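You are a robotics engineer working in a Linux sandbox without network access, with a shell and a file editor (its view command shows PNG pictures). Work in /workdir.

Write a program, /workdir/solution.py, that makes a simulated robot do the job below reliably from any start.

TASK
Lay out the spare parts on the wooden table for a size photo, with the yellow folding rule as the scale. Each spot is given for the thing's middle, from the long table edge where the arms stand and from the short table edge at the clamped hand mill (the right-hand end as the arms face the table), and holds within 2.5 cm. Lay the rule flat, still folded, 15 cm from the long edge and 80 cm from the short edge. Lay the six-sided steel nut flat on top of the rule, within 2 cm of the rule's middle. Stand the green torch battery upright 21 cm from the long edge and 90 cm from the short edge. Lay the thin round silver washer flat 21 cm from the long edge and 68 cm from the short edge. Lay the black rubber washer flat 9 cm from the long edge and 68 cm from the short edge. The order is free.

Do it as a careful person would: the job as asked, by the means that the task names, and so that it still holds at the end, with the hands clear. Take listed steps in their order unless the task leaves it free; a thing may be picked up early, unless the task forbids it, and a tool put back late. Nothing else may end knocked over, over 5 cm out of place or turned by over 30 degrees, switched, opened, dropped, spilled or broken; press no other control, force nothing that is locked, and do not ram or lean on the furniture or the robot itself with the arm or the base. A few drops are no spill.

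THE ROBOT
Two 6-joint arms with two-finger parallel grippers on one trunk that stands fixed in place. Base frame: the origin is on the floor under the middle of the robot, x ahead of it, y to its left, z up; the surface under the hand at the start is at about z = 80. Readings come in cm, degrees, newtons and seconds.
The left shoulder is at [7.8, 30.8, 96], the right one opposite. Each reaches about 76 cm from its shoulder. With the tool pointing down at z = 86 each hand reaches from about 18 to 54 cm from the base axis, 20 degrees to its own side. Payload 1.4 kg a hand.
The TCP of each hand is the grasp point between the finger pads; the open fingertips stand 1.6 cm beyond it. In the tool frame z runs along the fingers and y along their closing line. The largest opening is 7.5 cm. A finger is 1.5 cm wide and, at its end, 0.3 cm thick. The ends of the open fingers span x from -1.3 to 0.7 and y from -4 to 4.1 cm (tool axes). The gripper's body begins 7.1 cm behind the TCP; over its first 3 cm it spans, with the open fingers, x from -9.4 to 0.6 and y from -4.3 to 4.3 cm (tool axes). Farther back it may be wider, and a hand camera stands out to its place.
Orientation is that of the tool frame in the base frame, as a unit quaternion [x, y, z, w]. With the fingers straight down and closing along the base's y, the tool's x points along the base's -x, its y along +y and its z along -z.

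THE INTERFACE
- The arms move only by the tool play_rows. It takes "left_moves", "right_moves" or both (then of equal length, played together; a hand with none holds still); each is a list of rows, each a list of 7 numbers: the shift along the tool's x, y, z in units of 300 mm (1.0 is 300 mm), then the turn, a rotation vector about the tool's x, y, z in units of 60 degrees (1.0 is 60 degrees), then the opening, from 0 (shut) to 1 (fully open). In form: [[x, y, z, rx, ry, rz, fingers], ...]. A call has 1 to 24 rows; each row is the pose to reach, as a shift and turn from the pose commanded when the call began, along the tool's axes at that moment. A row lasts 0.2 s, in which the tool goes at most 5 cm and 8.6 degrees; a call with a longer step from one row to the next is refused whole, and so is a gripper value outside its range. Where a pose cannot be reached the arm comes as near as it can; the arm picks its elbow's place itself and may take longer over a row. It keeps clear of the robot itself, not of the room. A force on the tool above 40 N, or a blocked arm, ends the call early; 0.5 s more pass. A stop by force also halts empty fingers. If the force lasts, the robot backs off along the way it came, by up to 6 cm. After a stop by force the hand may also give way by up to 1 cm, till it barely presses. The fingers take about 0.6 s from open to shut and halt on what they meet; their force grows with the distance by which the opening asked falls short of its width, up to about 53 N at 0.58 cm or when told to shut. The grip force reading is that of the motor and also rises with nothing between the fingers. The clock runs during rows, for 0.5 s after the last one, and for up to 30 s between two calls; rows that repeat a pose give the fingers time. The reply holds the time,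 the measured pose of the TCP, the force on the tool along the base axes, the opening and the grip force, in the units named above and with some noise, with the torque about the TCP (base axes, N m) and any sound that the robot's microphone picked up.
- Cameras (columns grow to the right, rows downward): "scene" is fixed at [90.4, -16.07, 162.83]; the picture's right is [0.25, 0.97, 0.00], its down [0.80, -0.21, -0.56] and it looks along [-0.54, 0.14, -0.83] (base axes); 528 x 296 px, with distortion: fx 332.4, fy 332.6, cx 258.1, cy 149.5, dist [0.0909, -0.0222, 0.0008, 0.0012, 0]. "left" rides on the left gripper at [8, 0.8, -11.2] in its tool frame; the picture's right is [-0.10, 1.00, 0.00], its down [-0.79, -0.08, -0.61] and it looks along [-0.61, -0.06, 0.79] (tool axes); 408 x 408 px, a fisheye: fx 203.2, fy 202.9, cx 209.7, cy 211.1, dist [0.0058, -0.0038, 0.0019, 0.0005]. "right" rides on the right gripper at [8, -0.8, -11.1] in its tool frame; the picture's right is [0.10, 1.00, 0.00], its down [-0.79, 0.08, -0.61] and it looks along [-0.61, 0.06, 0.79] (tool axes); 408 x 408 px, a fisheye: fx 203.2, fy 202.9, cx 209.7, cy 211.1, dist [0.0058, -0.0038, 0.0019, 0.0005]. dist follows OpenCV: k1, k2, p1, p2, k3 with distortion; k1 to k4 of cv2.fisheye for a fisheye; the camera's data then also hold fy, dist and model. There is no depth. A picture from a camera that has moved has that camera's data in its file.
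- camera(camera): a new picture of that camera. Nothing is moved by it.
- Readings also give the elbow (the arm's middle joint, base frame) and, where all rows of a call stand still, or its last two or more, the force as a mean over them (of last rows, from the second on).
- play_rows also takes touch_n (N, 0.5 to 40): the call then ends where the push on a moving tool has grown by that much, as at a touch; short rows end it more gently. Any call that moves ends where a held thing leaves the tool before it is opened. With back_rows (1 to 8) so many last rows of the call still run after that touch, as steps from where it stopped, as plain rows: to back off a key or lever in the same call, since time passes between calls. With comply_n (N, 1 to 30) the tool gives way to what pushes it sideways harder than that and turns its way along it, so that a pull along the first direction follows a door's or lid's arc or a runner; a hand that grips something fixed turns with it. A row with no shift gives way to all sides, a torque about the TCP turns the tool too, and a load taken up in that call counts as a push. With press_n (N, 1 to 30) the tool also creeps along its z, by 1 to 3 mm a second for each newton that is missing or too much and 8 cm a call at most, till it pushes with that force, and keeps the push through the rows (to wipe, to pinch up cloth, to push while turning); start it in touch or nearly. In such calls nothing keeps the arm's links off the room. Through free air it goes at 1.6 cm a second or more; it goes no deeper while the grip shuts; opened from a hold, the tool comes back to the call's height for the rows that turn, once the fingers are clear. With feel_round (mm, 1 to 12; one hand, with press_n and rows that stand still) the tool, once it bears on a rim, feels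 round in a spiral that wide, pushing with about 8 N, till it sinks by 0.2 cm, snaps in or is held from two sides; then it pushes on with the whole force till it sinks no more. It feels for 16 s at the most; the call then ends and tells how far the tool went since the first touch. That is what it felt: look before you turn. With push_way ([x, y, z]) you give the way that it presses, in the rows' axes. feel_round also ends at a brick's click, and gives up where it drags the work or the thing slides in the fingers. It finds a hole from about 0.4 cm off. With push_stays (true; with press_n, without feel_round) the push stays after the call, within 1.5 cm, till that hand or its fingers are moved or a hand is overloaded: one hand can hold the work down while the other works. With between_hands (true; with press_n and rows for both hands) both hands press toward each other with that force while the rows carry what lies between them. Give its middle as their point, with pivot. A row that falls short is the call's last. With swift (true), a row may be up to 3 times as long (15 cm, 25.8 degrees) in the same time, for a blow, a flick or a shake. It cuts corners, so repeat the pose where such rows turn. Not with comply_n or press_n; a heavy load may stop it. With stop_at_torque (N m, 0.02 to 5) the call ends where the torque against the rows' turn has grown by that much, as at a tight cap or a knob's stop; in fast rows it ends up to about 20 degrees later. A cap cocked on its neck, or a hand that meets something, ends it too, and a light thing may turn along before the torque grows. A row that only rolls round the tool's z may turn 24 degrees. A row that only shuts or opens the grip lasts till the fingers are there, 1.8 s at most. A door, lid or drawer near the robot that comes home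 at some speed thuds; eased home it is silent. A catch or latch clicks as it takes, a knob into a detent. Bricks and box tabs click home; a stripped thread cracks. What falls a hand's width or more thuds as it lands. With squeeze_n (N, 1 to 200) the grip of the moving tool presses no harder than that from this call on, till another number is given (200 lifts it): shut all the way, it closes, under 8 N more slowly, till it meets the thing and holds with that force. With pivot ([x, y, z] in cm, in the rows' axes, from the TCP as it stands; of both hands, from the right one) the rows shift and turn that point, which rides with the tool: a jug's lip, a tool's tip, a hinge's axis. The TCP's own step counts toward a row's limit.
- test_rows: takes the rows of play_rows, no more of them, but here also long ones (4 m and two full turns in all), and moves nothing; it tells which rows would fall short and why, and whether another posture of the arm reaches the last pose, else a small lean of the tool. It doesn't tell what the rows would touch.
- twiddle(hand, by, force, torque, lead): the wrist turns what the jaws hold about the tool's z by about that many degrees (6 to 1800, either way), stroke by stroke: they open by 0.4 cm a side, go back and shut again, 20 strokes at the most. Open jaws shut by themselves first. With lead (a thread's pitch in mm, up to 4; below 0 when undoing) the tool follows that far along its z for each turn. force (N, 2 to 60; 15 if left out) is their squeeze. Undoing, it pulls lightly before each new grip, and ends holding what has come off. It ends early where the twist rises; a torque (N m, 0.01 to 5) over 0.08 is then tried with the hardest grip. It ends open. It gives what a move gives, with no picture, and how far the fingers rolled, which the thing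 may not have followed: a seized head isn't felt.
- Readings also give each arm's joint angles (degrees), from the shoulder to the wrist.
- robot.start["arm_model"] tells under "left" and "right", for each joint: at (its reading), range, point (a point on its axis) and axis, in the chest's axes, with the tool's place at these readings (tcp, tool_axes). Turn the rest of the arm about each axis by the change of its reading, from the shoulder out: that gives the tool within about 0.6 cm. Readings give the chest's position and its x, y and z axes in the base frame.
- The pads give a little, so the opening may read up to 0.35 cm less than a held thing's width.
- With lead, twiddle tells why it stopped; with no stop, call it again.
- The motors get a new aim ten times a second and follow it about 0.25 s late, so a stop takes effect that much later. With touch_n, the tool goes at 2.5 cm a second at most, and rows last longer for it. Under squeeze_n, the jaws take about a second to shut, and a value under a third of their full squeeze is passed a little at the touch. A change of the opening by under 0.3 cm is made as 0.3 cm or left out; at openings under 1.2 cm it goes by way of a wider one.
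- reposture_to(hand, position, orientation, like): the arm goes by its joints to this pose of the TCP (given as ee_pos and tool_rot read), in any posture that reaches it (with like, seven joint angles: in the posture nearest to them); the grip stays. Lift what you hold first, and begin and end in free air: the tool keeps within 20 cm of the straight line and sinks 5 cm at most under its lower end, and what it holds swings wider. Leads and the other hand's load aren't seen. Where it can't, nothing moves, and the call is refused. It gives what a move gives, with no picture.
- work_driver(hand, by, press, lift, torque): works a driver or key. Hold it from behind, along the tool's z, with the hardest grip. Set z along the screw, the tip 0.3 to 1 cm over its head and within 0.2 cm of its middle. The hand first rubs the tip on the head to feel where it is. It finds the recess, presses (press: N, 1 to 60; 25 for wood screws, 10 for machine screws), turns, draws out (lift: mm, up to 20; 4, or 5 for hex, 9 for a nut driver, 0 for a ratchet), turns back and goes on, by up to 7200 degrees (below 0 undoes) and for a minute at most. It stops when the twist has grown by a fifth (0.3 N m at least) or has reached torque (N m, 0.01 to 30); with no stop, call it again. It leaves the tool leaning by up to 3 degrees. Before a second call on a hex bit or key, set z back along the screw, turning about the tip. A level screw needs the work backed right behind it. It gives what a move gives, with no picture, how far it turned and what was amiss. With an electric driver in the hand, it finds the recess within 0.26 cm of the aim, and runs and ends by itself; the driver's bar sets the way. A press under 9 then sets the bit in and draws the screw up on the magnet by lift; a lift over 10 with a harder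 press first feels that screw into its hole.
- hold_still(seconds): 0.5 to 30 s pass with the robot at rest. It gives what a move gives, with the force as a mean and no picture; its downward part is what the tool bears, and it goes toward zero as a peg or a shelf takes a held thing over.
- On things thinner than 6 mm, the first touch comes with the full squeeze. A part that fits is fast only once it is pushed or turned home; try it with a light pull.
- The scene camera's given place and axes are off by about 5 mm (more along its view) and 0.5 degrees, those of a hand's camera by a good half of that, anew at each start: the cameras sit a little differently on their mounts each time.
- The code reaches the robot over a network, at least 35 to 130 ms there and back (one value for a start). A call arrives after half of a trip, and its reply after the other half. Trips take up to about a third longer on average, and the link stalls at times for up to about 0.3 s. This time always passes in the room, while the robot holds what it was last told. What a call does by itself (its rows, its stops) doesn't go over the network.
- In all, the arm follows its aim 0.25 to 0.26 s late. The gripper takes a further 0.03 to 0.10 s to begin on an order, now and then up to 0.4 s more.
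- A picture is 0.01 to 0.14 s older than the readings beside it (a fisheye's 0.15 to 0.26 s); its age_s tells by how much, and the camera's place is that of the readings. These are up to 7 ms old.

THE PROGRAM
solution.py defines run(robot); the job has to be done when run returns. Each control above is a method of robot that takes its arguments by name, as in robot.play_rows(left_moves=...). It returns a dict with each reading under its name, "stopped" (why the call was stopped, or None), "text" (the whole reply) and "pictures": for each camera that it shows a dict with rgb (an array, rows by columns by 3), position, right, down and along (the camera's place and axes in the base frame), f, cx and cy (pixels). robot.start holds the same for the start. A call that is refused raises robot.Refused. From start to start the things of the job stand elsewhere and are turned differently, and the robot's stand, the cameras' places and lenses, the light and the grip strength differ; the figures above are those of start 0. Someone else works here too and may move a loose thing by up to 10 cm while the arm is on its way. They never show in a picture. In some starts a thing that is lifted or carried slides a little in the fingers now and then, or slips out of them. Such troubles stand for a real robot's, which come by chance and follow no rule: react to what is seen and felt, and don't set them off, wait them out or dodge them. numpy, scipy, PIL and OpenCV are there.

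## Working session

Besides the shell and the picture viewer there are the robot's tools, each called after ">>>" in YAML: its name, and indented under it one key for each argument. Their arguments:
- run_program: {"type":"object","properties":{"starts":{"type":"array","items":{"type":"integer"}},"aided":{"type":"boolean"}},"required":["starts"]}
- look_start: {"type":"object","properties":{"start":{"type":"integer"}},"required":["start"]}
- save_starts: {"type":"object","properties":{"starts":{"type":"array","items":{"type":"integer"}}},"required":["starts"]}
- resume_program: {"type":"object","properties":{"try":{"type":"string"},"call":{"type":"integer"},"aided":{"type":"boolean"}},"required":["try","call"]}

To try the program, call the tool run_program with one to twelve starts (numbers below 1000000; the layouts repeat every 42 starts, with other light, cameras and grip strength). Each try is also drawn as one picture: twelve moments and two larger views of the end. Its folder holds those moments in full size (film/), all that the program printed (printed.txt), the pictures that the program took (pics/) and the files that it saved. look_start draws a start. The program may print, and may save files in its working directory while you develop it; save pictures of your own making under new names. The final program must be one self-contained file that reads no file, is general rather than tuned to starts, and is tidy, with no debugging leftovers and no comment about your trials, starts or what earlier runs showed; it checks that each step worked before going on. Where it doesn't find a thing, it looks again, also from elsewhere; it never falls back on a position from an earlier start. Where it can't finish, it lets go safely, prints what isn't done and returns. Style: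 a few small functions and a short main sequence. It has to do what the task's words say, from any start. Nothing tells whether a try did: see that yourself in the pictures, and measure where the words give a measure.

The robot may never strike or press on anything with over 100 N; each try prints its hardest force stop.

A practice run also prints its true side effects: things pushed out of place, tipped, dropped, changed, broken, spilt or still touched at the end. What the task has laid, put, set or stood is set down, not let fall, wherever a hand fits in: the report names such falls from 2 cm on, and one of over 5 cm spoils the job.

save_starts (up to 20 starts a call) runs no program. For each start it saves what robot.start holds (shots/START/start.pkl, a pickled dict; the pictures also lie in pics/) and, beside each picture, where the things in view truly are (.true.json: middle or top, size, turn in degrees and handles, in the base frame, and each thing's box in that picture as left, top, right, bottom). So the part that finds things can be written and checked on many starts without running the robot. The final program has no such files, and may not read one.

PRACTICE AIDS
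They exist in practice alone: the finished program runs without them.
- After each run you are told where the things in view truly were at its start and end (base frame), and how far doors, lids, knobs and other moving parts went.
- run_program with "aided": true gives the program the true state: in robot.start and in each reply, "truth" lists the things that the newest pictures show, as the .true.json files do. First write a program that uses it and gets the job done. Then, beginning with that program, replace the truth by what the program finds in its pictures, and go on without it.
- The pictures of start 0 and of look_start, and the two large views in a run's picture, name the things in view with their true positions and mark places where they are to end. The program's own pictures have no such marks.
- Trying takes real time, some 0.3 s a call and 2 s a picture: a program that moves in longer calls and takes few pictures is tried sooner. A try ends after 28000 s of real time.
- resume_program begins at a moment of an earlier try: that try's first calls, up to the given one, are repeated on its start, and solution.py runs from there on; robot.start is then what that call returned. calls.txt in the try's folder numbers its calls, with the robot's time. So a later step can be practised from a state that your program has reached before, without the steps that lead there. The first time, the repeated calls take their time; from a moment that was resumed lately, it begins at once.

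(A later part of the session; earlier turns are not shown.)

```bash
cd /workdir; ls; ls src dev; wc -l src/*.py; cat src/10_geom.py src/20_calib.py src/30_arm.py
```

```text
dev
pics
runs
shots
solution.py
src
start0
v
dev:
build.sh
calls.py
cam.py
edit.py
events.py
exp1.py
exp2.py
exp3.py
exp4.py
exp5.py
exp_base.py
fit2.py
fit_model.py
gt.py
gt_004_start0_left.pkl
gt_004_start0_right.pkl
gt_004_start4_left.pkl
gt_004_start4_right.pkl
gt_004_start8_left.pkl
gt_004_start8_right.pkl
hooks.py
kin.py
lib.py
o0.txt
o8.txt
ortho.py
report.py
sheet.py
show.py
show_gt.py
t_cal.py
t_col.py
t_corner.py
t_crop.py
t_ease.py
t_false.py
t_fold.py
t_nut.py
t_over.py
t_plan.py
t_reach.py
t_refit.py
t_rings.py
t_rule.py
t_see.py
t_size.py
tips.py
track.py

src:
10_geom.py
20_calib.py
30_arm.py
40_see.py
50_table.py
60_plan.py
70_act.py
  102 src/10_geom.py
  197 src/20_calib.py
  145 src/30_arm.py
  291 src/40_see.py
  150 src/50_table.py
  167 src/60_plan.py
  155 src/70_act.py
 1207 total
"""Lays out a rule, a nut, a battery and two washers on the table for a size photo.

The hand cameras do all the seeing. A survey of the table first calibrates both arms (from
the table's edge, the wood grain and the fingertips) and measures the two edges. Each thing
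is then looked at closely, pinched, carried low, set down and checked. Units: cm, degrees.
"""
from dataclasses import dataclass, replace
from itertools import combinations

import cv2
import numpy as np
from scipy import ndimage
from scipy.optimize import least_squares
from scipy.spatial.transform import Rotation

TOP = 80.0                              # height of the table top
UP = np.array([0.0, 0.0, 1.0])
JOINTS = [0, 1, 3, 4, 5, 6]             # the six real joints among the seven readings
TIP_CORNER = np.array([0.62, 0.2, 1.6])  # a finger's near corner: tool x, y past the pad, z


# ---------------------------------------------------------------- geometry

def rot(vector):
    """Rotation matrix of a rotation vector in degrees."""
    return cv2.Rodrigues(np.radians(np.asarray(vector, float)))[0]


def rot_vector(matrix):
    return Rotation.from_matrix(matrix).as_rotvec(degrees=True)


def tool_axes(yaw, lean):
    """Fingers down, turned by yaw, their tips leaning outward by lean."""
    return rot([0, 0, yaw]) @ rot([0, -lean, 0]) @ np.diag([-1.0, 1.0, -1.0])


def heading(yaw):
    return np.array([np.cos(np.radians(yaw)), np.sin(np.radians(yaw))])


def wrap(angle, period):
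    return (angle + period / 2) % period - period / 2


def chain(axes, points, angles):
    """Rigid motions (R, t) of the links when the joints turn by these angles."""
    R, t, links = np.eye(3), np.zeros(3), []
    for axis, point, angle in zip(axes, points, angles):
        Q = rot(axis * angle)
        R, t = R @ Q, t + R @ (point - Q @ point)
        links.append((R, t))
    return links


class View:
    """A hand camera's picture. R and c are its best known pose, R0 and c0 the pose as read."""

    def __init__(self, picture, arm):
        self.rgb, self.side, self.opening = picture["rgb"], arm.side, arm.opening
        self.focal = np.array([picture["f"], picture["fy"]])
        self.middle = np.array([picture["cx"], picture["cy"]])
        self.dist = np.r_[np.asarray(picture["dist"])[::-1], 1.0]
        axes = np.array([picture["right"], picture["down"], picture["along"]]).T
        self.R0, self.c0 = Rotation.from_matrix(axes).as_matrix(), np.array(picture["position"])
        self.R, self.c = self.R0, self.c0
        self.tcp0, self.tool0 = arm.read_pos, arm.read_rot
        self.joints = arm.kinematics(arm.angles)[2:]

    def pixels(self, local):
        """Pixels of points in the camera's own axes."""
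        r = np.hypot(local[..., 0], local[..., 1]) + 1e-9
        angle = np.arctan2(r, local[..., 2])
        scale = angle * np.polyval(self.dist, angle ** 2) / r
        return local[..., :2] * scale[..., None] * self.focal + self.middle

    def rays(self, pixels):
        """Unit rays, in the camera's own axes, through pixels."""
        xy = (pixels - self.middle) / self.focal
        r = np.linalg.norm(xy, axis=-1, keepdims=True) + 1e-9
        angle = r
        for _ in range(4):
            angle = r / np.polyval(self.dist, angle ** 2)
        return np.concatenate([xy * np.sin(angle) / r, np.cos(angle)], -1)

    def local(self, points):
        return (np.asarray(points, float) - self.c) @ self.R

    def project(self, points):
        return self.pixels(self.local(points))

    def plan(self, image, xs, ys, z=TOP):
        """The image as seen from straight above: rows along x, columns along y."""
        x, y = np.meshgrid(xs, ys, indexing="ij")
        uv = self.project(np.dstack([x, y, np.full_like(x, z)])).astype(np.float32)
        return cv2.remap(image, uv[..., 0], uv[..., 1], cv2.INTER_LINEAR)


def on_table(rays, origins, z=TOP):
    """Where rays (base axes) meet a level plane, as x and y."""
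    return (origins + rays * ((z - origins[..., 2]) / rays[..., 2])[..., None])[..., :2]


# ---------------------------------------------------------------- calibration

# An arm's error: six joint offsets, a shift, and the camera's turn and shift on its mount.
ERROR_SPREAD = np.array([1.5, .5, .5, 4, 3, 3, 3, 3, 3, .4, .4, .4, .3, .3, .3])
VIEW_SPREAD = np.array([.2, .2, .2, .07, .07, .07])     # what that leaves in a single picture
GRAIN_CELL = 0.2


def arm_motion(error, joints):
    """Rigid motion from the hand as read to the hand as it truly is."""
    R, t = chain(*joints, error[:6])[-1]
    return R, t + error[6:9]


def camera_pose(view, error, extra=np.zeros(6)):
    R, t = arm_motion(error, view.joints)
    return (rot(extra[:3]) @ R @ view.R0 @ rot(error[9:12]),
            R @ (view.c0 + view.tool0 @ error[12:15]) + t + extra[3:])


def wood_mask(rgb):
    r, g, b = np.moveaxis(cv2.GaussianBlur(rgb, (0, 0), 0.8).astype(np.float32) + 4, 2, 0)
    red, yellow = np.log(r / g), np.log(g / b)
    return (red > .12) & (red < .6) & (yellow > .08) & (yellow < 1.9 * red) & (r > 70)


def fingertip_rays(view):
    """(ray, place in the tool frame) of each fingertip that stands out against the table."""
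    found, zoom, half = [], 4, 16
    for sign in (-1, 1):
        corner = (TIP_CORNER + [0, view.opening / 2, 0]) * [1, sign, 1]
        u, v = view.pixels((view.tcp0 + view.tool0 @ corner - view.c0) @ view.R0)
        crop = np.array([[1 / zoom, 0, u - half], [0, 1 / zoom, v - half]])
        red = cv2.warpAffine(view.rgb[..., 0], crop, (2 * half * zoom,) * 2,
                             flags=cv2.INTER_CUBIC | cv2.WARP_INVERSE_MAP).astype(float)
        dark, bright = np.percentile(red, [2, 50])
        labels = ndimage.label(red < (dark + bright) / 2)[0]
        stems = labels[-1][labels[-1] > 0]
        if bright > dark + 60 and len(stems):
            cells = np.argwhere(labels == np.bincount(stems).argmax())
            row, col = cells[cells[:, 0] <= cells[0, 0] + 1].mean(0)
            if row > zoom:
                found.append((view.rays(crop @ [col, row, 1]), corner))
    return found


def edge_points(view, axis, across, along):
    """Points where the table top begins, on scan lines that run along +x (axis 0) or +y (1)."""
    # The long edge shows as a dark band; beyond the short one there is only paler floor.
    contrast = view.rgb @ ([1.0, 0, 0] if axis == 0 else [1.5, 0, -1.5])
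    image = np.dstack([contrast, wood_mask(view.rgb), view.rgb.max(2) > 12])
    grids = (across, along) if axis == 0 else (along, across)
    lines = np.moveaxis(view.plan(image.astype(np.float32), *grids), axis, 1)
    step, points = across[1] - across[0], []
    near = int(0.7 / step)
    for line, place in zip(lines, along):
        slope = ndimage.gaussian_filter1d(line[:, 0], 0.15 / step, order=1)
        wood = np.roll(ndimage.uniform_filter1d(line[:, 1], near), -near)
        seen = ndimage.minimum_filter1d(line[:, 2], 2 * near)
        score = (slope * (wood > .8) * (seen > .9))[near:-2 * near]
        i = near + score.argmax()
        if score.max() > 25 * step and slope[i] >= max(slope[i - 1], slope[i + 1]):
            a, b, c = slope[i - 1:i + 2]
            at = across[i] + step * (a - c) / (2 * (a - 2 * b + c) - 1e-9)
            points.append([at, place, TOP] if axis == 0 else [place, at, TOP])
    return np.array(points).reshape(-1, 3)


def straight(points, axis, band=0.6):
    """The largest share of the points that lie on one line, nearly square to the axis."""
    best = np.zeros(len(points), bool)
    for a, b in combinations(points, 2):
        slope = (b - a)[axis] / (b - a)[1 - axis]
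        near = abs((points - a)[:, axis] - slope * (points - a)[:, 1 - axis]) < band / 2
        if abs(slope) < 0.2 and near.sum() > best.sum():
            best = near
    return points[best]


def grain(view, xs, ys):
    """The wood's fine pattern seen from above, and where it is seen sharply enough."""
    wood = cv2.erode(wood_mask(view.rgb).astype(np.float32), np.ones((9, 9)))
    shade = view.plan(np.log(view.rgb.astype(np.float32).mean(2) + 10), xs, ys)
    height = view.c[2] - TOP
    far = (xs[:, None] - view.c[0]) ** 2 + (ys - view.c[1]) ** 2 + height ** 2
    good = np.float32((view.plan(wood, xs, ys) > .99) & (far < 0.4 * height * view.focal[0]))
    fine, coarse = (cv2.GaussianBlur(shade * good, (0, 0), s)
                    / (cv2.GaussianBlur(good, (0, 0), s) + 1e-4) for s in (0.8, 3))
    return np.clip(fine - coarse, -.03, .03) * good, good


def match_grain(first, second, reach):
    """(cell in the first, cell in the second, weight matrix) of the patches that agree."""
    (a, good_a), (b, good_b), r, h, w = first, second, int(reach / GRAIN_CELL), 12, 20
    for i in range(h + r, a.shape[0] - h - r, 18):
        for j in range(w + r, a.shape[1] - w - r, 30):
            patch = np.s_[i - h:i + h, j - w:j + w]
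            if min(good_a[patch].mean(), good_b[patch].mean()) < .85:
                continue
            fit = cv2.matchTemplate(b[i - h - r:i + h + r, j - w - r:j + w + r], a[patch],
                                    cv2.TM_CCOEFF_NORMED)
            u, v = np.unravel_index(fit.argmax(), fit.shape)
            if fit[u, v] < .5 or min(u, v) == 0 or max(u, v) == 2 * r:
                continue
            k = fit[u - 1:u + 2, v - 1:v + 2]
            twist = (k[0, 2] + k[2, 0] - k[0, 0] - k[2, 2]) / 4
            bend = np.array([[2 * k[1, 1] - k[0, 1] - k[2, 1], twist],
                             [twist, 2 * k[1, 1] - k[1, 0] - k[1, 2]]])
            if np.linalg.eigvalsh(bend)[0] > 1e-3:
                rest = np.linalg.solve(bend, [k[2, 1] - k[0, 1], k[1, 2] - k[1, 0]]) / 2
                yield ((i, j), rest + [i + u - r, j + v - r],
                       np.linalg.cholesky(bend / (1.02 - k[1, 1])).T * 5 / GRAIN_CELL)


class Calibration:
    """Both arms' errors and the table's long edge, fitted to a set of pictures."""

    def __init__(self):
        self.error = {"left": np.zeros(15), "right": np.zeros(15)}
        self.edge_x, self.views, self.matched = None, [], {}

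    def correct(self, view):
        view.R, view.c = camera_pose(view, self.error[view.side])
        return view

    def fit(self, views):
        self.views = [self.correct(view) for view in views]
        self.solve(self.edge_rays(4.5), [])
        for reach in (1.6, 0.8, 0.6):
            self.solve(self.edge_rays(reach + 1.2), self.grain_rays(reach))

    def edge_rays(self, reach):
        found = []
        for i, view in enumerate(self.views):
            points = edge_points(view, 0, self.edge_x + np.arange(-reach, reach + .7, .05),
                                 view.c[1] + np.arange(-30, 31, 3.0))
            points = straight(points, 0)
            if len(points) >= 6:
                found += [(i, ray / np.linalg.norm(ray)) for ray in view.local(points)]
        return found

    def grain_rays(self, reach):
        xs = self.edge_x + np.arange(1.0, 33, GRAIN_CELL)
        ys = np.arange(-65.0, 60, GRAIN_CELL)
        grains, found = [grain(view, xs, ys) for view in self.views], []
        for i, j in combinations(range(len(self.views)), 2):
            for *cells, weight in match_grain(grains[i], grains[j], reach):
                a, b = (np.r_[np.multiply(cell, GRAIN_CELL) + [xs[0], ys[0]], TOP] for cell in cells)
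                found.append((i, j, self.views[i].local(a), self.views[j].local(b), weight))
        self.matched = {side: sum(self.views[m[0]].side == self.views[m[1]].side == side
                                  for m in found) for side in self.error}
        return found

    def solve(self, edges, matches):
        views = self.views
        tips = [(view, ray, corner) for view in views for ray, corner in fingertip_rays(view)]
        edges, matches = ([np.array(column) for column in zip(*rows)] for rows in (edges, matches))

        def unpack(x):
            error = {"left": x[:15], "right": x[15:30]}
            poses = [camera_pose(view, error[view.side], extra)
                     for view, extra in zip(views, x[31:].reshape(-1, 6))]
            return error, np.array([p[0] for p in poses]), np.array([p[1] for p in poses])

        def residuals(x):
            error, R, c = unpack(x)
            seen = [np.zeros(0)]
            if edges:
                i, ray = edges
                normal = np.cross([0, 1, 0], [x[30], 0, TOP] - c[i])
                seen.append(np.einsum("nij,nj,ni->n", R[i], ray, normal)
                            / np.linalg.norm(normal, axis=1) / 0.003)
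            if matches:
                i, j, ray_i, ray_j, weight = matches
                gap = (on_table(np.einsum("nij,nj->ni", R[i], ray_i), c[i])
                       - on_table(np.einsum("nij,nj->ni", R[j], ray_j), c[j]))
                seen.append(np.einsum("nij,nj->ni", weight, gap).ravel())
            turns = {side: rot(e[9:12]) for side, e in error.items()}
            for view, ray, corner in tips:
                tip = view.tcp0 - view.c0 + view.tool0 @ (corner - error[view.side][12:15])
                tip = tip @ view.R0 @ turns[view.side]
                seen.append((tip / np.linalg.norm(tip) - ray) / 0.003)
            seen = np.concatenate(seen)
            moved = [place - view.c0 + (turn @ view.R0.T - np.eye(3)) @ (view.tcp0 - view.c0)
                     for view, turn, place in zip(views, R, c)]
            return np.r_[np.sign(seen) * 2 * np.sqrt(np.log1p((seen / 2) ** 2)),
                         x[:30] / np.tile(ERROR_SPREAD, 2), np.ravel(moved) / 2,
                         (x[31:].reshape(-1, 6) / VIEW_SPREAD).ravel()]

        start = np.r_[self.error["left"], self.error["right"], self.edge_x, np.zeros(6 * len(views))]
        x = least_squares(residuals, start, max_nfev=25, ftol=1e-3).x
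        self.error, R, c = unpack(x)
        self.edge_x = x[30]
        for view, turn, place in zip(views, R, c):
            view.R, view.c = turn, place


# ---------------------------------------------------------------- arms

TRAVEL_Z = TOP + 11     # the tool's height at which an empty hand clears all the things


class Arm:
    """One arm. Poses given and returned are true poses, as far as the calibration knows."""

    def __init__(self, robot, side, calibration):
        self.robot, self.side, self.calibration = robot, side, calibration
        model = robot.start["arm_model"][side]
        chest, axes = np.array(robot.start["chest position"]), np.array(robot.start["chest axes"])
        self.rest, self.limits = np.array(model["at"])[JOINTS], np.array(model["range"])[JOINTS]
        self.points = np.array(model["point"])[JOINTS] @ axes + chest
        self.axes = np.array(model["axis"])[JOINTS] @ axes
        self.axes /= np.linalg.norm(self.axes, axis=1, keepdims=True)
        self.rest_pos = np.array(model["tcp"]) @ axes + chest
        self.rest_rot = Rotation.from_matrix((np.array(model["tool_axes"]) @ axes).T).as_matrix()
        self.base = self.points[0, :2]
        self.read(robot.start)
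        self.aim_pos, self.aim_rot = self.read_pos, self.read_rot
        self.fingers, self.lag = 1.0, np.zeros(3)

    def read(self, reply):
        self.read_pos = np.array(reply[f"{self.side}_ee_pos"])
        self.read_rot = Rotation.from_quat(reply[f"{self.side}_tool_rot"]).as_matrix()
        self.angles = np.array(reply[f"{self.side}_joint angles"])[JOINTS]
        self.opening = reply[f"{self.side}_opening"]

    def kinematics(self, angles):
        """Tool position and axes, and the joints' axes and points, at these joint angles."""
        links = chain(self.axes, self.points, angles - self.rest)
        R, t = links[-1]
        return (R @ self.rest_pos + t, R @ self.rest_rot,
                np.array([R @ a for (R, _), a in zip(links, self.axes)]),
                np.array([R @ p + t for (R, t), p in zip(links, self.points)]))

    def solve(self, pos, axes):
        """Joint readings at which the tool truly has this pose, or None if there are none."""
        error = self.calibration.error[self.side]
        angles = np.array([0.0, 35, 70, 60, 90, 0])
        for _ in range(40):
            at, turn, joint_axes, points = self.kinematics(angles + error[:6])
            miss = np.r_[pos - error[6:9] - at, 20 * np.radians(rot_vector(axes @ turn.T))]
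            if np.linalg.norm(miss) < 0.01:
                return angles
            jacobian = np.r_[np.cross(joint_axes, at - points).T, 20 * joint_axes.T]
            step = np.degrees(np.linalg.solve(jacobian.T @ jacobian + np.eye(6), jacobian.T @ miss))
            angles = np.clip(angles + step * min(1, 25 / abs(step).max()), *self.limits.T)
        return None

    def reaches(self, pos, axes):
        """True if the pose is reached with the elbow bent and room left in every joint."""
        angles = self.solve(np.asarray(pos, float), axes)
        return (angles is not None and angles[2] > 36
                and (angles > self.limits[:, 0] + 2).all() and (angles < self.limits[:, 1] - 2).all())

    def pose(self):
        R, t = arm_motion(self.calibration.error[self.side], self.kinematics(self.angles)[2:])
        return R @ self.read_pos + t, R @ self.read_rot

    def play(self, rows, opening, **options):
        if opening is not None:
            self.fingers = float(np.clip(opening / 7.5, 0, 1))
        rows = [[*map(float, row), self.fingers] for row in rows]
        reply = self.robot.play_rows(**{f"{self.side}_moves": rows}, **options)
        self.read(reply)
        if reply["stopped"]:
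            self.aim_pos, self.aim_rot = self.read_pos, self.read_rot
        return reply["stopped"]

    def grip(self, opening, **options):
        self.play(np.zeros((2, 6)), opening, **options)

    def ease(self):
        """Aims just under where the hand is, so that it neither presses nor sinks any farther."""
        aim = np.r_[self.read_pos[:2], max(self.read_pos[2] - .3, self.aim_pos[2])]
        shift, self.aim_pos = self.aim_rot.T @ (aim - self.aim_pos), aim
        self.play([np.r_[shift / 30, 0, 0, 0]], None)

    def move(self, pos, axes, opening=None, speed=15.0, settle=0):
        """Aims at a pose along a straight line; returns why it was stopped, or None."""
        angles = self.solve(np.asarray(pos, float), axes)
        if angles is None:
            raise Trouble(f"the {self.side} hand can't reach {np.round(pos, 1)}")
        goal_pos, goal_rot = self.kinematics(angles)[:2]
        shift = self.aim_rot.T @ (goal_pos - self.aim_pos)
        turn = rot_vector(self.aim_rot.T @ goal_rot)
        count = np.ceil(max(np.linalg.norm(shift) / (0.2 * speed), np.linalg.norm(turn) / 7, 1))
        count = min(int(count), 24 - settle)
        shares = np.minimum(np.arange(1, count + settle + 1) / count, 1)
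        self.aim_pos, self.aim_rot, self.lag = goal_pos, goal_rot, .4 * UP
        return self.play(np.outer(shares, np.r_[shift / 30, turn / 60]), opening)

    def sink(self, pos, axes, speed, opening=None):
        """Comes down to a pose, making up for the lag that the step before it showed."""
        aim = pos - self.lag
        stopped = self.move(aim, axes, opening, speed)
        self.lag = np.clip(self.pose()[0] - aim, [-.8, -.8, .3], [.8, .8, .9])
        return stopped

    def rise(self, z):
        """Goes straight up. The lag turns round, so the aim lies a little high and outward."""
        pos, axes = self.pose()
        aim = np.r_[pos[:2] + .4 * heading(self.bearing(pos)), max(z + .4, pos[2])]
        return self.move(self.within_reach(aim, axes), axes, speed=6)

    def within_reach(self, pos, axes):
        """The position, drawn toward the middle of the arm's range as far as need be."""
        middle = np.r_[self.base + 30 * heading(self.bearing(pos)), min(pos[2], TRAVEL_Z)]
        for nearer in np.linspace(pos, middle, 25):
            if self.reaches(nearer, axes):
                return nearer
        return np.array(pos, float)

    def travel(self, pos, axes, opening=None):
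        """Goes to a pose with an empty hand: up, across above the things, and down."""
        here, turned = self.pose()
        pos = self.within_reach(pos, axes)
        if np.linalg.norm((pos - here)[:2]) > 3 or np.linalg.norm(rot_vector(axes @ turned.T)) > 20:
            if here[2] < TRAVEL_Z - 1.5:
                self.move(self.within_reach(np.r_[here[:2], TRAVEL_Z], turned), turned)
            if pos[2] < TRAVEL_Z - 1.5:
                self.move(self.within_reach(np.r_[pos[:2], TRAVEL_Z], axes), axes, opening, 22)
        if self.move(pos, axes, opening, 22 if pos[2] > TRAVEL_Z - 1.5 else 10, settle=1):
            raise Trouble(f"the {self.side} hand was stopped on its way")

    def park(self):
        side = 1 if self.side == "left" else -1
        pos = np.array([self.base[0] + 22, self.base[1] + 4 * side, TOP + 20])
        if np.linalg.norm(self.pose()[0] - pos) > 4:
            self.travel(pos, tool_axes(0, 0))

    def look(self):
        picture = self.robot.camera(camera=self.side)["pictures"][self.side]
        return self.calibration.correct(View(picture, self))

    def bearing(self, xy):
        return np.degrees(np.arctan2(*(np.asarray(xy)[:2] - self.base)[::-1]))


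class Trouble(Exception):
    """A step that didn't work out."""
```

```bash
cd /workdir; cat src/40_see.py
```

```text
# ---------------------------------------------------------------- seeing the things

@dataclass(frozen=True)
class Kind:
    """What a thing looks like, how it is handled and where it goes."""
    name: str
    colour: str             # the key of its mask in Sight.masks
    width: float            # across the fingers
    height: float
    spot: tuple             # from the long edge, from the short edge
    tips: float = 0.0       # height of the fingertips while they hold it
    squeeze: float = 20.0
    play: float = 1.5       # how much wider than it the fingers open
    length: float = 0.0     # of the straight part, if it is long
    hole: float = 0.0
    period: float = 0.0     # the turn from one even grip to the next; 0 if it is round


RULE = Kind("folding rule", "yellow", 1.6, 1.65, (15, 80), 0.0, 40, length=22.1, period=180)
NUT = Kind("steel nut", "grey", 1.75, 0.8, (15, 80), 0.3, 30, hole=0.7, period=30)
BATTERY = Kind("battery", "green", 3.2, 6.1, (21, 90), 2.2, 40, play=2.2)
STEEL = Kind("silver washer", "grey", 2.4, 0.25, (21, 68), 0.0, 18, hole=0.95)
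RUBBER = Kind("rubber washer", "grey", 1.8, 0.4, (9, 68), 0.0, 12, hole=0.7)
KINDS = (RUBBER, STEEL, RULE, BATTERY, NUT)
RINGS = (RUBBER, STEEL, NUT)
GREEN_BAND = (0.45, 3.6)                # where the battery is green
WOOD = np.array([200.0, 145.0, 100.0])  # pictures are balanced so that the table has this colour
FINGER = np.array([[.7, 0, 1.7], [.7, .4, 1.7], [-.9, 0, 1.7], [.7, 1.3, -3], [.7, 3, -7],
                   [.7, 0, -7], [-8, 0, -7], [-8, 3, -7]])


@dataclass
class Place:
    """Where a thing was seen: the middle of its underside, its turn, and how well it fitted."""
    xy: np.ndarray
    yaw: float = 0.0
    z: float = TOP
    score: float = 0.0
    spread: float = 0.0     # how far the rule's legs have fanned out


def off_axis(kind, place, points):
    """Level distance of points from a thing's middle, or from its middle line if it is long."""
    offset, along = np.asarray(points)[..., :2] - place.xy, heading(place.yaw)
    half = max(kind.length / 2 - .4, 0)
    return np.linalg.norm(offset - np.clip(offset @ along, -half, half)[..., None] * along, axis=-1)


def polygon(corners, count):
    """Points along the sides of a polygon, short of its corners, and their outward normals."""
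    share = np.linspace(.15, .85, count)[:, None]
    sides = [(a, b - a) for a, b in zip(corners, np.roll(corners, -1, 0))]
    return (np.concatenate([a + share * d for a, d in sides]),
            np.concatenate([[np.array([d[1], -d[0]]) / np.hypot(*d)] * count for _, d in sides]))


def footprint(kind, width):
    """A thing's outline from above at yaw 0, where two of the nut's flats face along y."""
    if kind.length:
        return polygon(np.array([[1, -1], [1, 1], [-1, 1], [-1, -1]]) * [kind.length, width] / 2, 9)
    if kind.period:
        return polygon(heading(np.arange(0, 360, 60)).T * width / np.sqrt(3), 4)
    normals = heading(np.arange(0, 360, 15)).T
    return normals * width / 2, normals


def edges_of(kind, place, eye):
    """Points on the thing's edges that show from the eye, and the edges' directions there."""
    turn, middle = rot([0, 0, place.yaw]), np.r_[place.xy, place.z]

    def rim(width, z):
        points, normals = (np.c_[a, np.zeros(len(a))] @ turn.T for a in footprint(kind, width))
        points = points + middle + z * UP
        facing = np.sum(normals * (eye - points), 1) / np.linalg.norm(eye - points, axis=1)
        return points, np.cross(UP, normals), facing

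    if kind is BATTERY:
        rims = [(p[f > .1], d[f > .1]) for p, d, f in (rim(kind.width, z) for z in GREEN_BAND)]
        aside = np.cross(UP, eye - middle)
        aside *= kind.width / 2 / np.linalg.norm(aside)
        heights = np.linspace(*GREEN_BAND, 9)[1:-1, None] * UP
        rims += [(middle + heights + s * aside, [UP] * len(heights)) for s in (-1, 1)]
    else:
        (top, along, facing), (foot, _, _) = rim(kind.width, kind.height), rim(kind.width, 0)
        if kind is RULE:
            rims = [(np.where(facing[:, None] > 0, foot, top), along)]
        else:
            rims = [(top, along), (foot[facing > .1][::2], along[facing > .1][::2]),
                    tuple(a[::2] for a in rim(kind.hole, kind.height)[:2])]
    return tuple(np.concatenate(part) for part in zip(*rims))


class Sight:
    """Finds the things in one picture."""

    def __init__(self, view):
        self.view, self.clear, self.ring_fits = view, self.clear_part(view), None
        rgb = cv2.GaussianBlur(view.rgb.astype(np.float32), (0, 0), 0.6)
        wood = wood_mask(view.rgb) & self.clear
        gain = WOOD / np.median(rgb[wood], 0) if wood.sum() > 500 else np.ones(3)
        logs = np.log(rgb * gain + 12).astype(np.float32)
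        r, g, b = np.moveaxis(logs, 2, 0)
        self.shade, self.warmth, self.lime = g - np.log(WOOD[1] + 12), r - b, 2 * g - r - b
        self.masks = {"yellow": (self.lime > .2) & (abs(r - g - .15) < .17) & (self.shade > -.8),
                      "green": (self.lime > .22) & (r - g < .1) & (g - b < .62) & (self.shade < -.5)}
        self.features = {"yellow": self.lime[..., None] / .55, "green": self.lime[..., None] / .4,
                         "grey": np.dstack([self.shade / .8, self.warmth / .4]).astype(np.float32)}

    @staticmethod
    def clear_part(view):
        """The part of the picture that is inside the lens's circle and not hidden by the hand."""
        def seen(points):
            local = (view.tcp0 + np.asarray(points) @ view.tool0.T - view.c0) @ view.R0
            return view.pixels(local).round().astype(np.int32)

        mask = np.zeros(view.rgb.shape[:2], np.uint8)
        cv2.circle(mask, tuple(view.middle.round().astype(int).tolist()), 228, 1, -1)
        mask[275:] = 0
        for sign in (-1, 1):
            hull = cv2.convexHull(seen((FINGER + [0, view.opening / 2, 0]) * [1, sign, 1]))
            cv2.fillConvexPoly(mask, hull, 0)
        return cv2.erode(mask, np.ones((7, 7)), borderValue=0) > 0

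    def sample(self, image, uv):
        flat = uv.reshape(-1, uv.shape[-2], 2).astype(np.float32)
        values = cv2.remap(image.astype(np.float32, copy=False), flat, None, cv2.INTER_LINEAR)
        return values.reshape(*uv.shape[:-1], -1)

    def shows(self, points):
        return self.sample(self.clear, self.view.project(np.atleast_2d(points)))[..., 0] > .5

    def scores(self, kind, place, shifts):
        """How well the thing's edges fit the picture at each of these shifts of a place."""
        points, along = edges_of(kind, place, self.view.c)
        tangent = self.view.project(points + .01 * along) - self.view.project(points)
        normal = tangent[:, ::-1] * [1, -1] / np.linalg.norm(tangent, axis=1, keepdims=True)
        uv = self.view.project(points + np.c_[shifts, np.zeros(len(shifts))][:, None])
        feature = self.features[kind.colour]
        step = self.sample(feature, uv + 1.3 * normal) - self.sample(feature, uv - 1.3 * normal)
        clear = self.sample(self.clear, uv)[..., 0]
        strength = np.sqrt(np.linalg.norm(step, axis=-1) + .05) - np.sqrt(.05)
        return (strength * clear).sum(1) / np.maximum(clear.sum(1), .6 * len(points))

    def fit(self, kind, guess, reach=0.8):
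        """The best-fitting place near a guess."""
        best = Place(np.array(guess.xy, float), guess.yaw, guess.z, -1.0)
        turns = {RULE: np.arange(-4, 4.1, 1), NUT: np.arange(-30, 30, 10)}.get(kind, [0])
        for step, count, scale in ((.1, int(reach / .1), 1), (.03, 4, .25)):
            ticks = np.arange(-count, count + 1) * step
            shifts = np.dstack(np.meshgrid(ticks, ticks)).reshape(-1, 2)
            around = best
            for turn in turns:
                trial = Place(around.xy, around.yaw + turn * scale, guess.z)
                scores = self.scores(kind, trial, shifts)
                if scores.max() > best.score:
                    best = Place(trial.xy + shifts[scores.argmax()], trial.yaw, guess.z, scores.max())
        return best

    def blobs(self, colour, z):
        """For each patch of this colour, its pixels cast onto the level z (x, y)."""
        labels = ndimage.label(self.masks[colour] & self.clear)[0]
        for number, box in enumerate(ndimage.find_objects(labels), 1):
            cells = np.argwhere(labels[box] == number) + [box[0].start, box[1].start]
            rays = self.view.rays(cells[:, ::-1].astype(float)) @ self.view.R.T
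            if 12 <= len(cells) < 30000 and rays[:, 2].max() < -.3:
                yield on_table(rays, self.view.c, z)

    def around(self, image, place, radius, height):
        """The image's values on a level circle about a place, where the picture shows it."""
        circle = place.xy + radius * heading(np.arange(0, 360, 15)).T
        points = np.c_[circle, np.full(len(circle), place.z + height)]
        return self.sample(image, self.view.project(points))[self.shows(points)]

    def spots(self, zone):
        """Middles of the small colourless spots that differ from the wood or rule round them."""
        cell, (x, y, z) = .15, self.view.c - TOP * UP
        xs, ys = (np.arange(v - 2.2 * z, v + 2.2 * z, cell) for v in (x, y))
        plan = self.view.plan(np.dstack([self.features["grey"], self.clear]), xs, ys, TOP + .5)
        face, fine = (cv2.GaussianBlur(plan, (0, 0), size / cell) for size in (.45, .2))
        steps = (1.9 / cell * heading(np.arange(0, 360, 45)).T).round().astype(int)
        beside = np.array([np.roll(fine, step, (0, 1)) for step in steps])
        hidden = 9 * (beside[..., 2] < .5)
        odd = np.sort(np.linalg.norm((beside - face)[..., :2], axis=-1) + hidden, 0)[1]
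        odd *= (face[..., 1] < 1.3) & (face[..., 2] > .8) & (np.sort(beside[..., 1] + hidden, 0)[1] > .6)
        peaks = np.argwhere((odd > .4) & (odd == ndimage.maximum_filter(odd, int(2 / cell))))
        return [xy for xy in np.c_[xs[peaks[:, 0]], ys[peaks[:, 1]]] if zone(xy)]

    def ring_at(self, xy, z=TOP, known=False):
        """Fits the three rings near a point. A score over 0 says that it looks like that kind."""
        fits = {kind: self.fit(kind, Place(xy, 0, z), .7) for kind in RINGS}
        larger = (fits[STEEL].score - max(fits[RUBBER].score, fits[NUT].score)) / .08
        kind = STEEL if larger > 0 else max((RUBBER, NUT), key=lambda k: fits[k].score)
        best = fits[kind]
        hole, face, beside = (
            self.around(self.features["grey"], best, radius, kind.height * share) for radius, share
            in ((.1, 1), ((kind.width + kind.hole) / 4, 1), (kind.width / 2 + .7, .5)))
        if min(len(hole), len(face), len(beside)) < 12:
            return None
        shade, warmth = tone = np.median(face, 0)
        terms = [(best.score - .5) / .15, (1.5 - warmth) / .4,
                 (np.linalg.norm(hole.mean(0) - tone) - .05) / .4,
                 (np.percentile(np.linalg.norm(beside - tone, axis=1), 20) - .6) / .3,
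                 (np.percentile(beside[:, 1], 10) - .65) / .3]
        ring = min(terms) + .6 * known
        metal = max((shade + .45) / .25, (fits[NUT].score - fits[RUBBER].score + .035) / .06)
        self.debug = (*terms, larger, (shade + .45) / .25, (fits[NUT].score - fits[RUBBER].score + .035) / .06)
        likely = {STEEL: larger, RUBBER: min(-larger, -metal + known), NUT: min(-larger, metal + known)}
        return {k: Place(fits[k].xy, fits[k].yaw, z, np.clip(min(ring, likely[k]), -2, 2)) for k in RINGS}

    def rings(self, zone, rule):
        """The fits of ring_at for each spot, whether on the table or on the rule."""
        if self.ring_fits is None:
            self.ring_fits = []
            for xy in self.spots(zone):
                high = on_table(np.r_[xy, TOP + .5] - self.view.c, self.view.c, TOP + RULE.height + .7)
                on_rule = rule is not None and self.off_rule(high, rule) < .9
                self.ring_fits.append(self.ring_at(high, TOP + RULE.height) if on_rule else self.ring_at(xy))
        return [fits for fits in self.ring_fits if fits]

    def off_rule(self, xy, rule):
        """A point's distance from the rule's middle line, as this picture shows the rule."""
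        if off_axis(RULE, rule, xy) < 3:
            fit = self.fit(RULE, rule, 1.2)
            rule = fit if fit.score > .3 else rule
        return off_axis(RULE, rule, xy)

    def spread(self, rule):
        """By how much the yellow is wider than a folded rule would look here; 0 if hardly."""
        along, across = (np.r_[heading(rule.yaw + turn), 0] for turn in (0, 90))
        middles = np.r_[rule.xy, TOP + RULE.height / 2] + np.arange(-10, 10, .2)[:, None] * along
        offsets = np.arange(-6, 6, .05)
        uv = self.view.project(middles[:, None] + offsets[:, None] * across)
        labels = ndimage.label(self.sample(self.masks["yellow"], uv)[..., 0] > .5)[0]
        yellow = np.isin(labels, labels[:, abs(offsets) < .3]) & (labels > 0)
        clear = (self.sample(self.clear, uv)[:, abs(offsets) < 2, 0] > .5).all(1)
        rays = self.view.c - middles
        folded = RULE.width + RULE.height * abs(rays @ across) / rays[:, 2]
        excess = [np.ptp(offsets[row]) - width for row, width, middle, shown
                  in zip(yellow, folded, middles, clear)
                  if shown and row.any() and self.sharpness(middle[:2]) > .02]
        return np.sort(excess)[-12] if np.sum(np.array(excess) > .7) >= 12 else 0.0

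    def rule_through(self, points, last):
        """The rule of which these yellow points are a part, or None. The hand or the nut may hide
        some of it; if both its ends are hidden, they are taken to be where they last were."""
        middle = points.mean(0)
        axes = np.linalg.eigh(np.cov(points.T))[1]
        width, length = np.ptp(np.percentile((points - middle) @ axes, [.5, 99.5], 0), axis=0)
        if not (width < .6 * length and 5 < length < RULE.length + 5):
            return None
        line = middle + np.arange(-28, 28, .1)[:, None] * axes[:, 1]
        band = line[:, None] + np.linspace(-.4, .4, 21)[:, None] * width * axes[:, 0]
        uv = self.view.project(np.dstack([band, np.full(band.shape[:2], TOP + 1)]))
        yellow = (self.sample(self.masks["yellow"] & self.clear, uv)[..., 0] > .5).any(1)
        bare = (self.sample(self.clear, uv)[..., 0] > .5).all(1) & ~yellow
        covered, missing = (ndimage.uniform_filter1d(a * 1.0, int(RULE.length * 10)) for a in (yellow, bare))
        i = np.argmax(covered - missing - 1e-3 * np.linalg.norm(line - (last.xy if last else middle), axis=1))
        rough = Place(line[i], np.degrees(np.arctan2(axes[1, 1], axes[0, 1])))
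        rule = self.fit(RULE, rough, 1.2)
        score = min((rule.score - .35) / .15, (covered[i] - .35) / .1, (.3 - missing[i]) / .1)
        rough.spread = self.spread(rough)
        if rough.spread > 2.5 and last and np.linalg.norm(rough.xy - last.xy) < 8:
            return replace(rough, score=min(.5, (covered[i] - .6) / .1))
        return replace(rule, score=score, spread=self.spread(rule))

    def rules(self, zone, last):
        parts = [points for points in self.blobs("yellow", TOP + 1) if zone(points.mean(0))]
        return filter(None, (self.rule_through(points, last) for points in parts))

    def batteries(self, zone):
        for points in self.blobs("green", TOP + np.mean(GREEN_BAND)):
            middle = points.mean(0)
            away = (middle - self.view.c[:2]) / np.linalg.norm(middle - self.view.c[:2])
            if zone(middle) and 1 < np.linalg.norm(points - middle, axis=1).max() < 6:
                battery = self.fit(BATTERY, Place(middle + 1.2 * away), 1.2)
                yield replace(battery, score=(battery.score - .25) / .15)

    def candidates(self, kind, zone, rule=None):
        """Places in the zone at which this kind may be; a score over 0 says that it looks so."""
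        def near(xy):
            return zone(xy) and self.sharpness(xy) > .012

        if kind in RINGS:
            return [fits[kind] for fits in self.rings(near, rule)]
        return list(self.rules(near, rule) if kind is RULE else self.batteries(near))

    def sharpness(self, xy):
        """Radians of view per centimetre of table, in the worse direction."""
        height = self.view.c[2] - TOP
        return height / (np.sum((xy - self.view.c[:2]) ** 2) + height ** 2)
```

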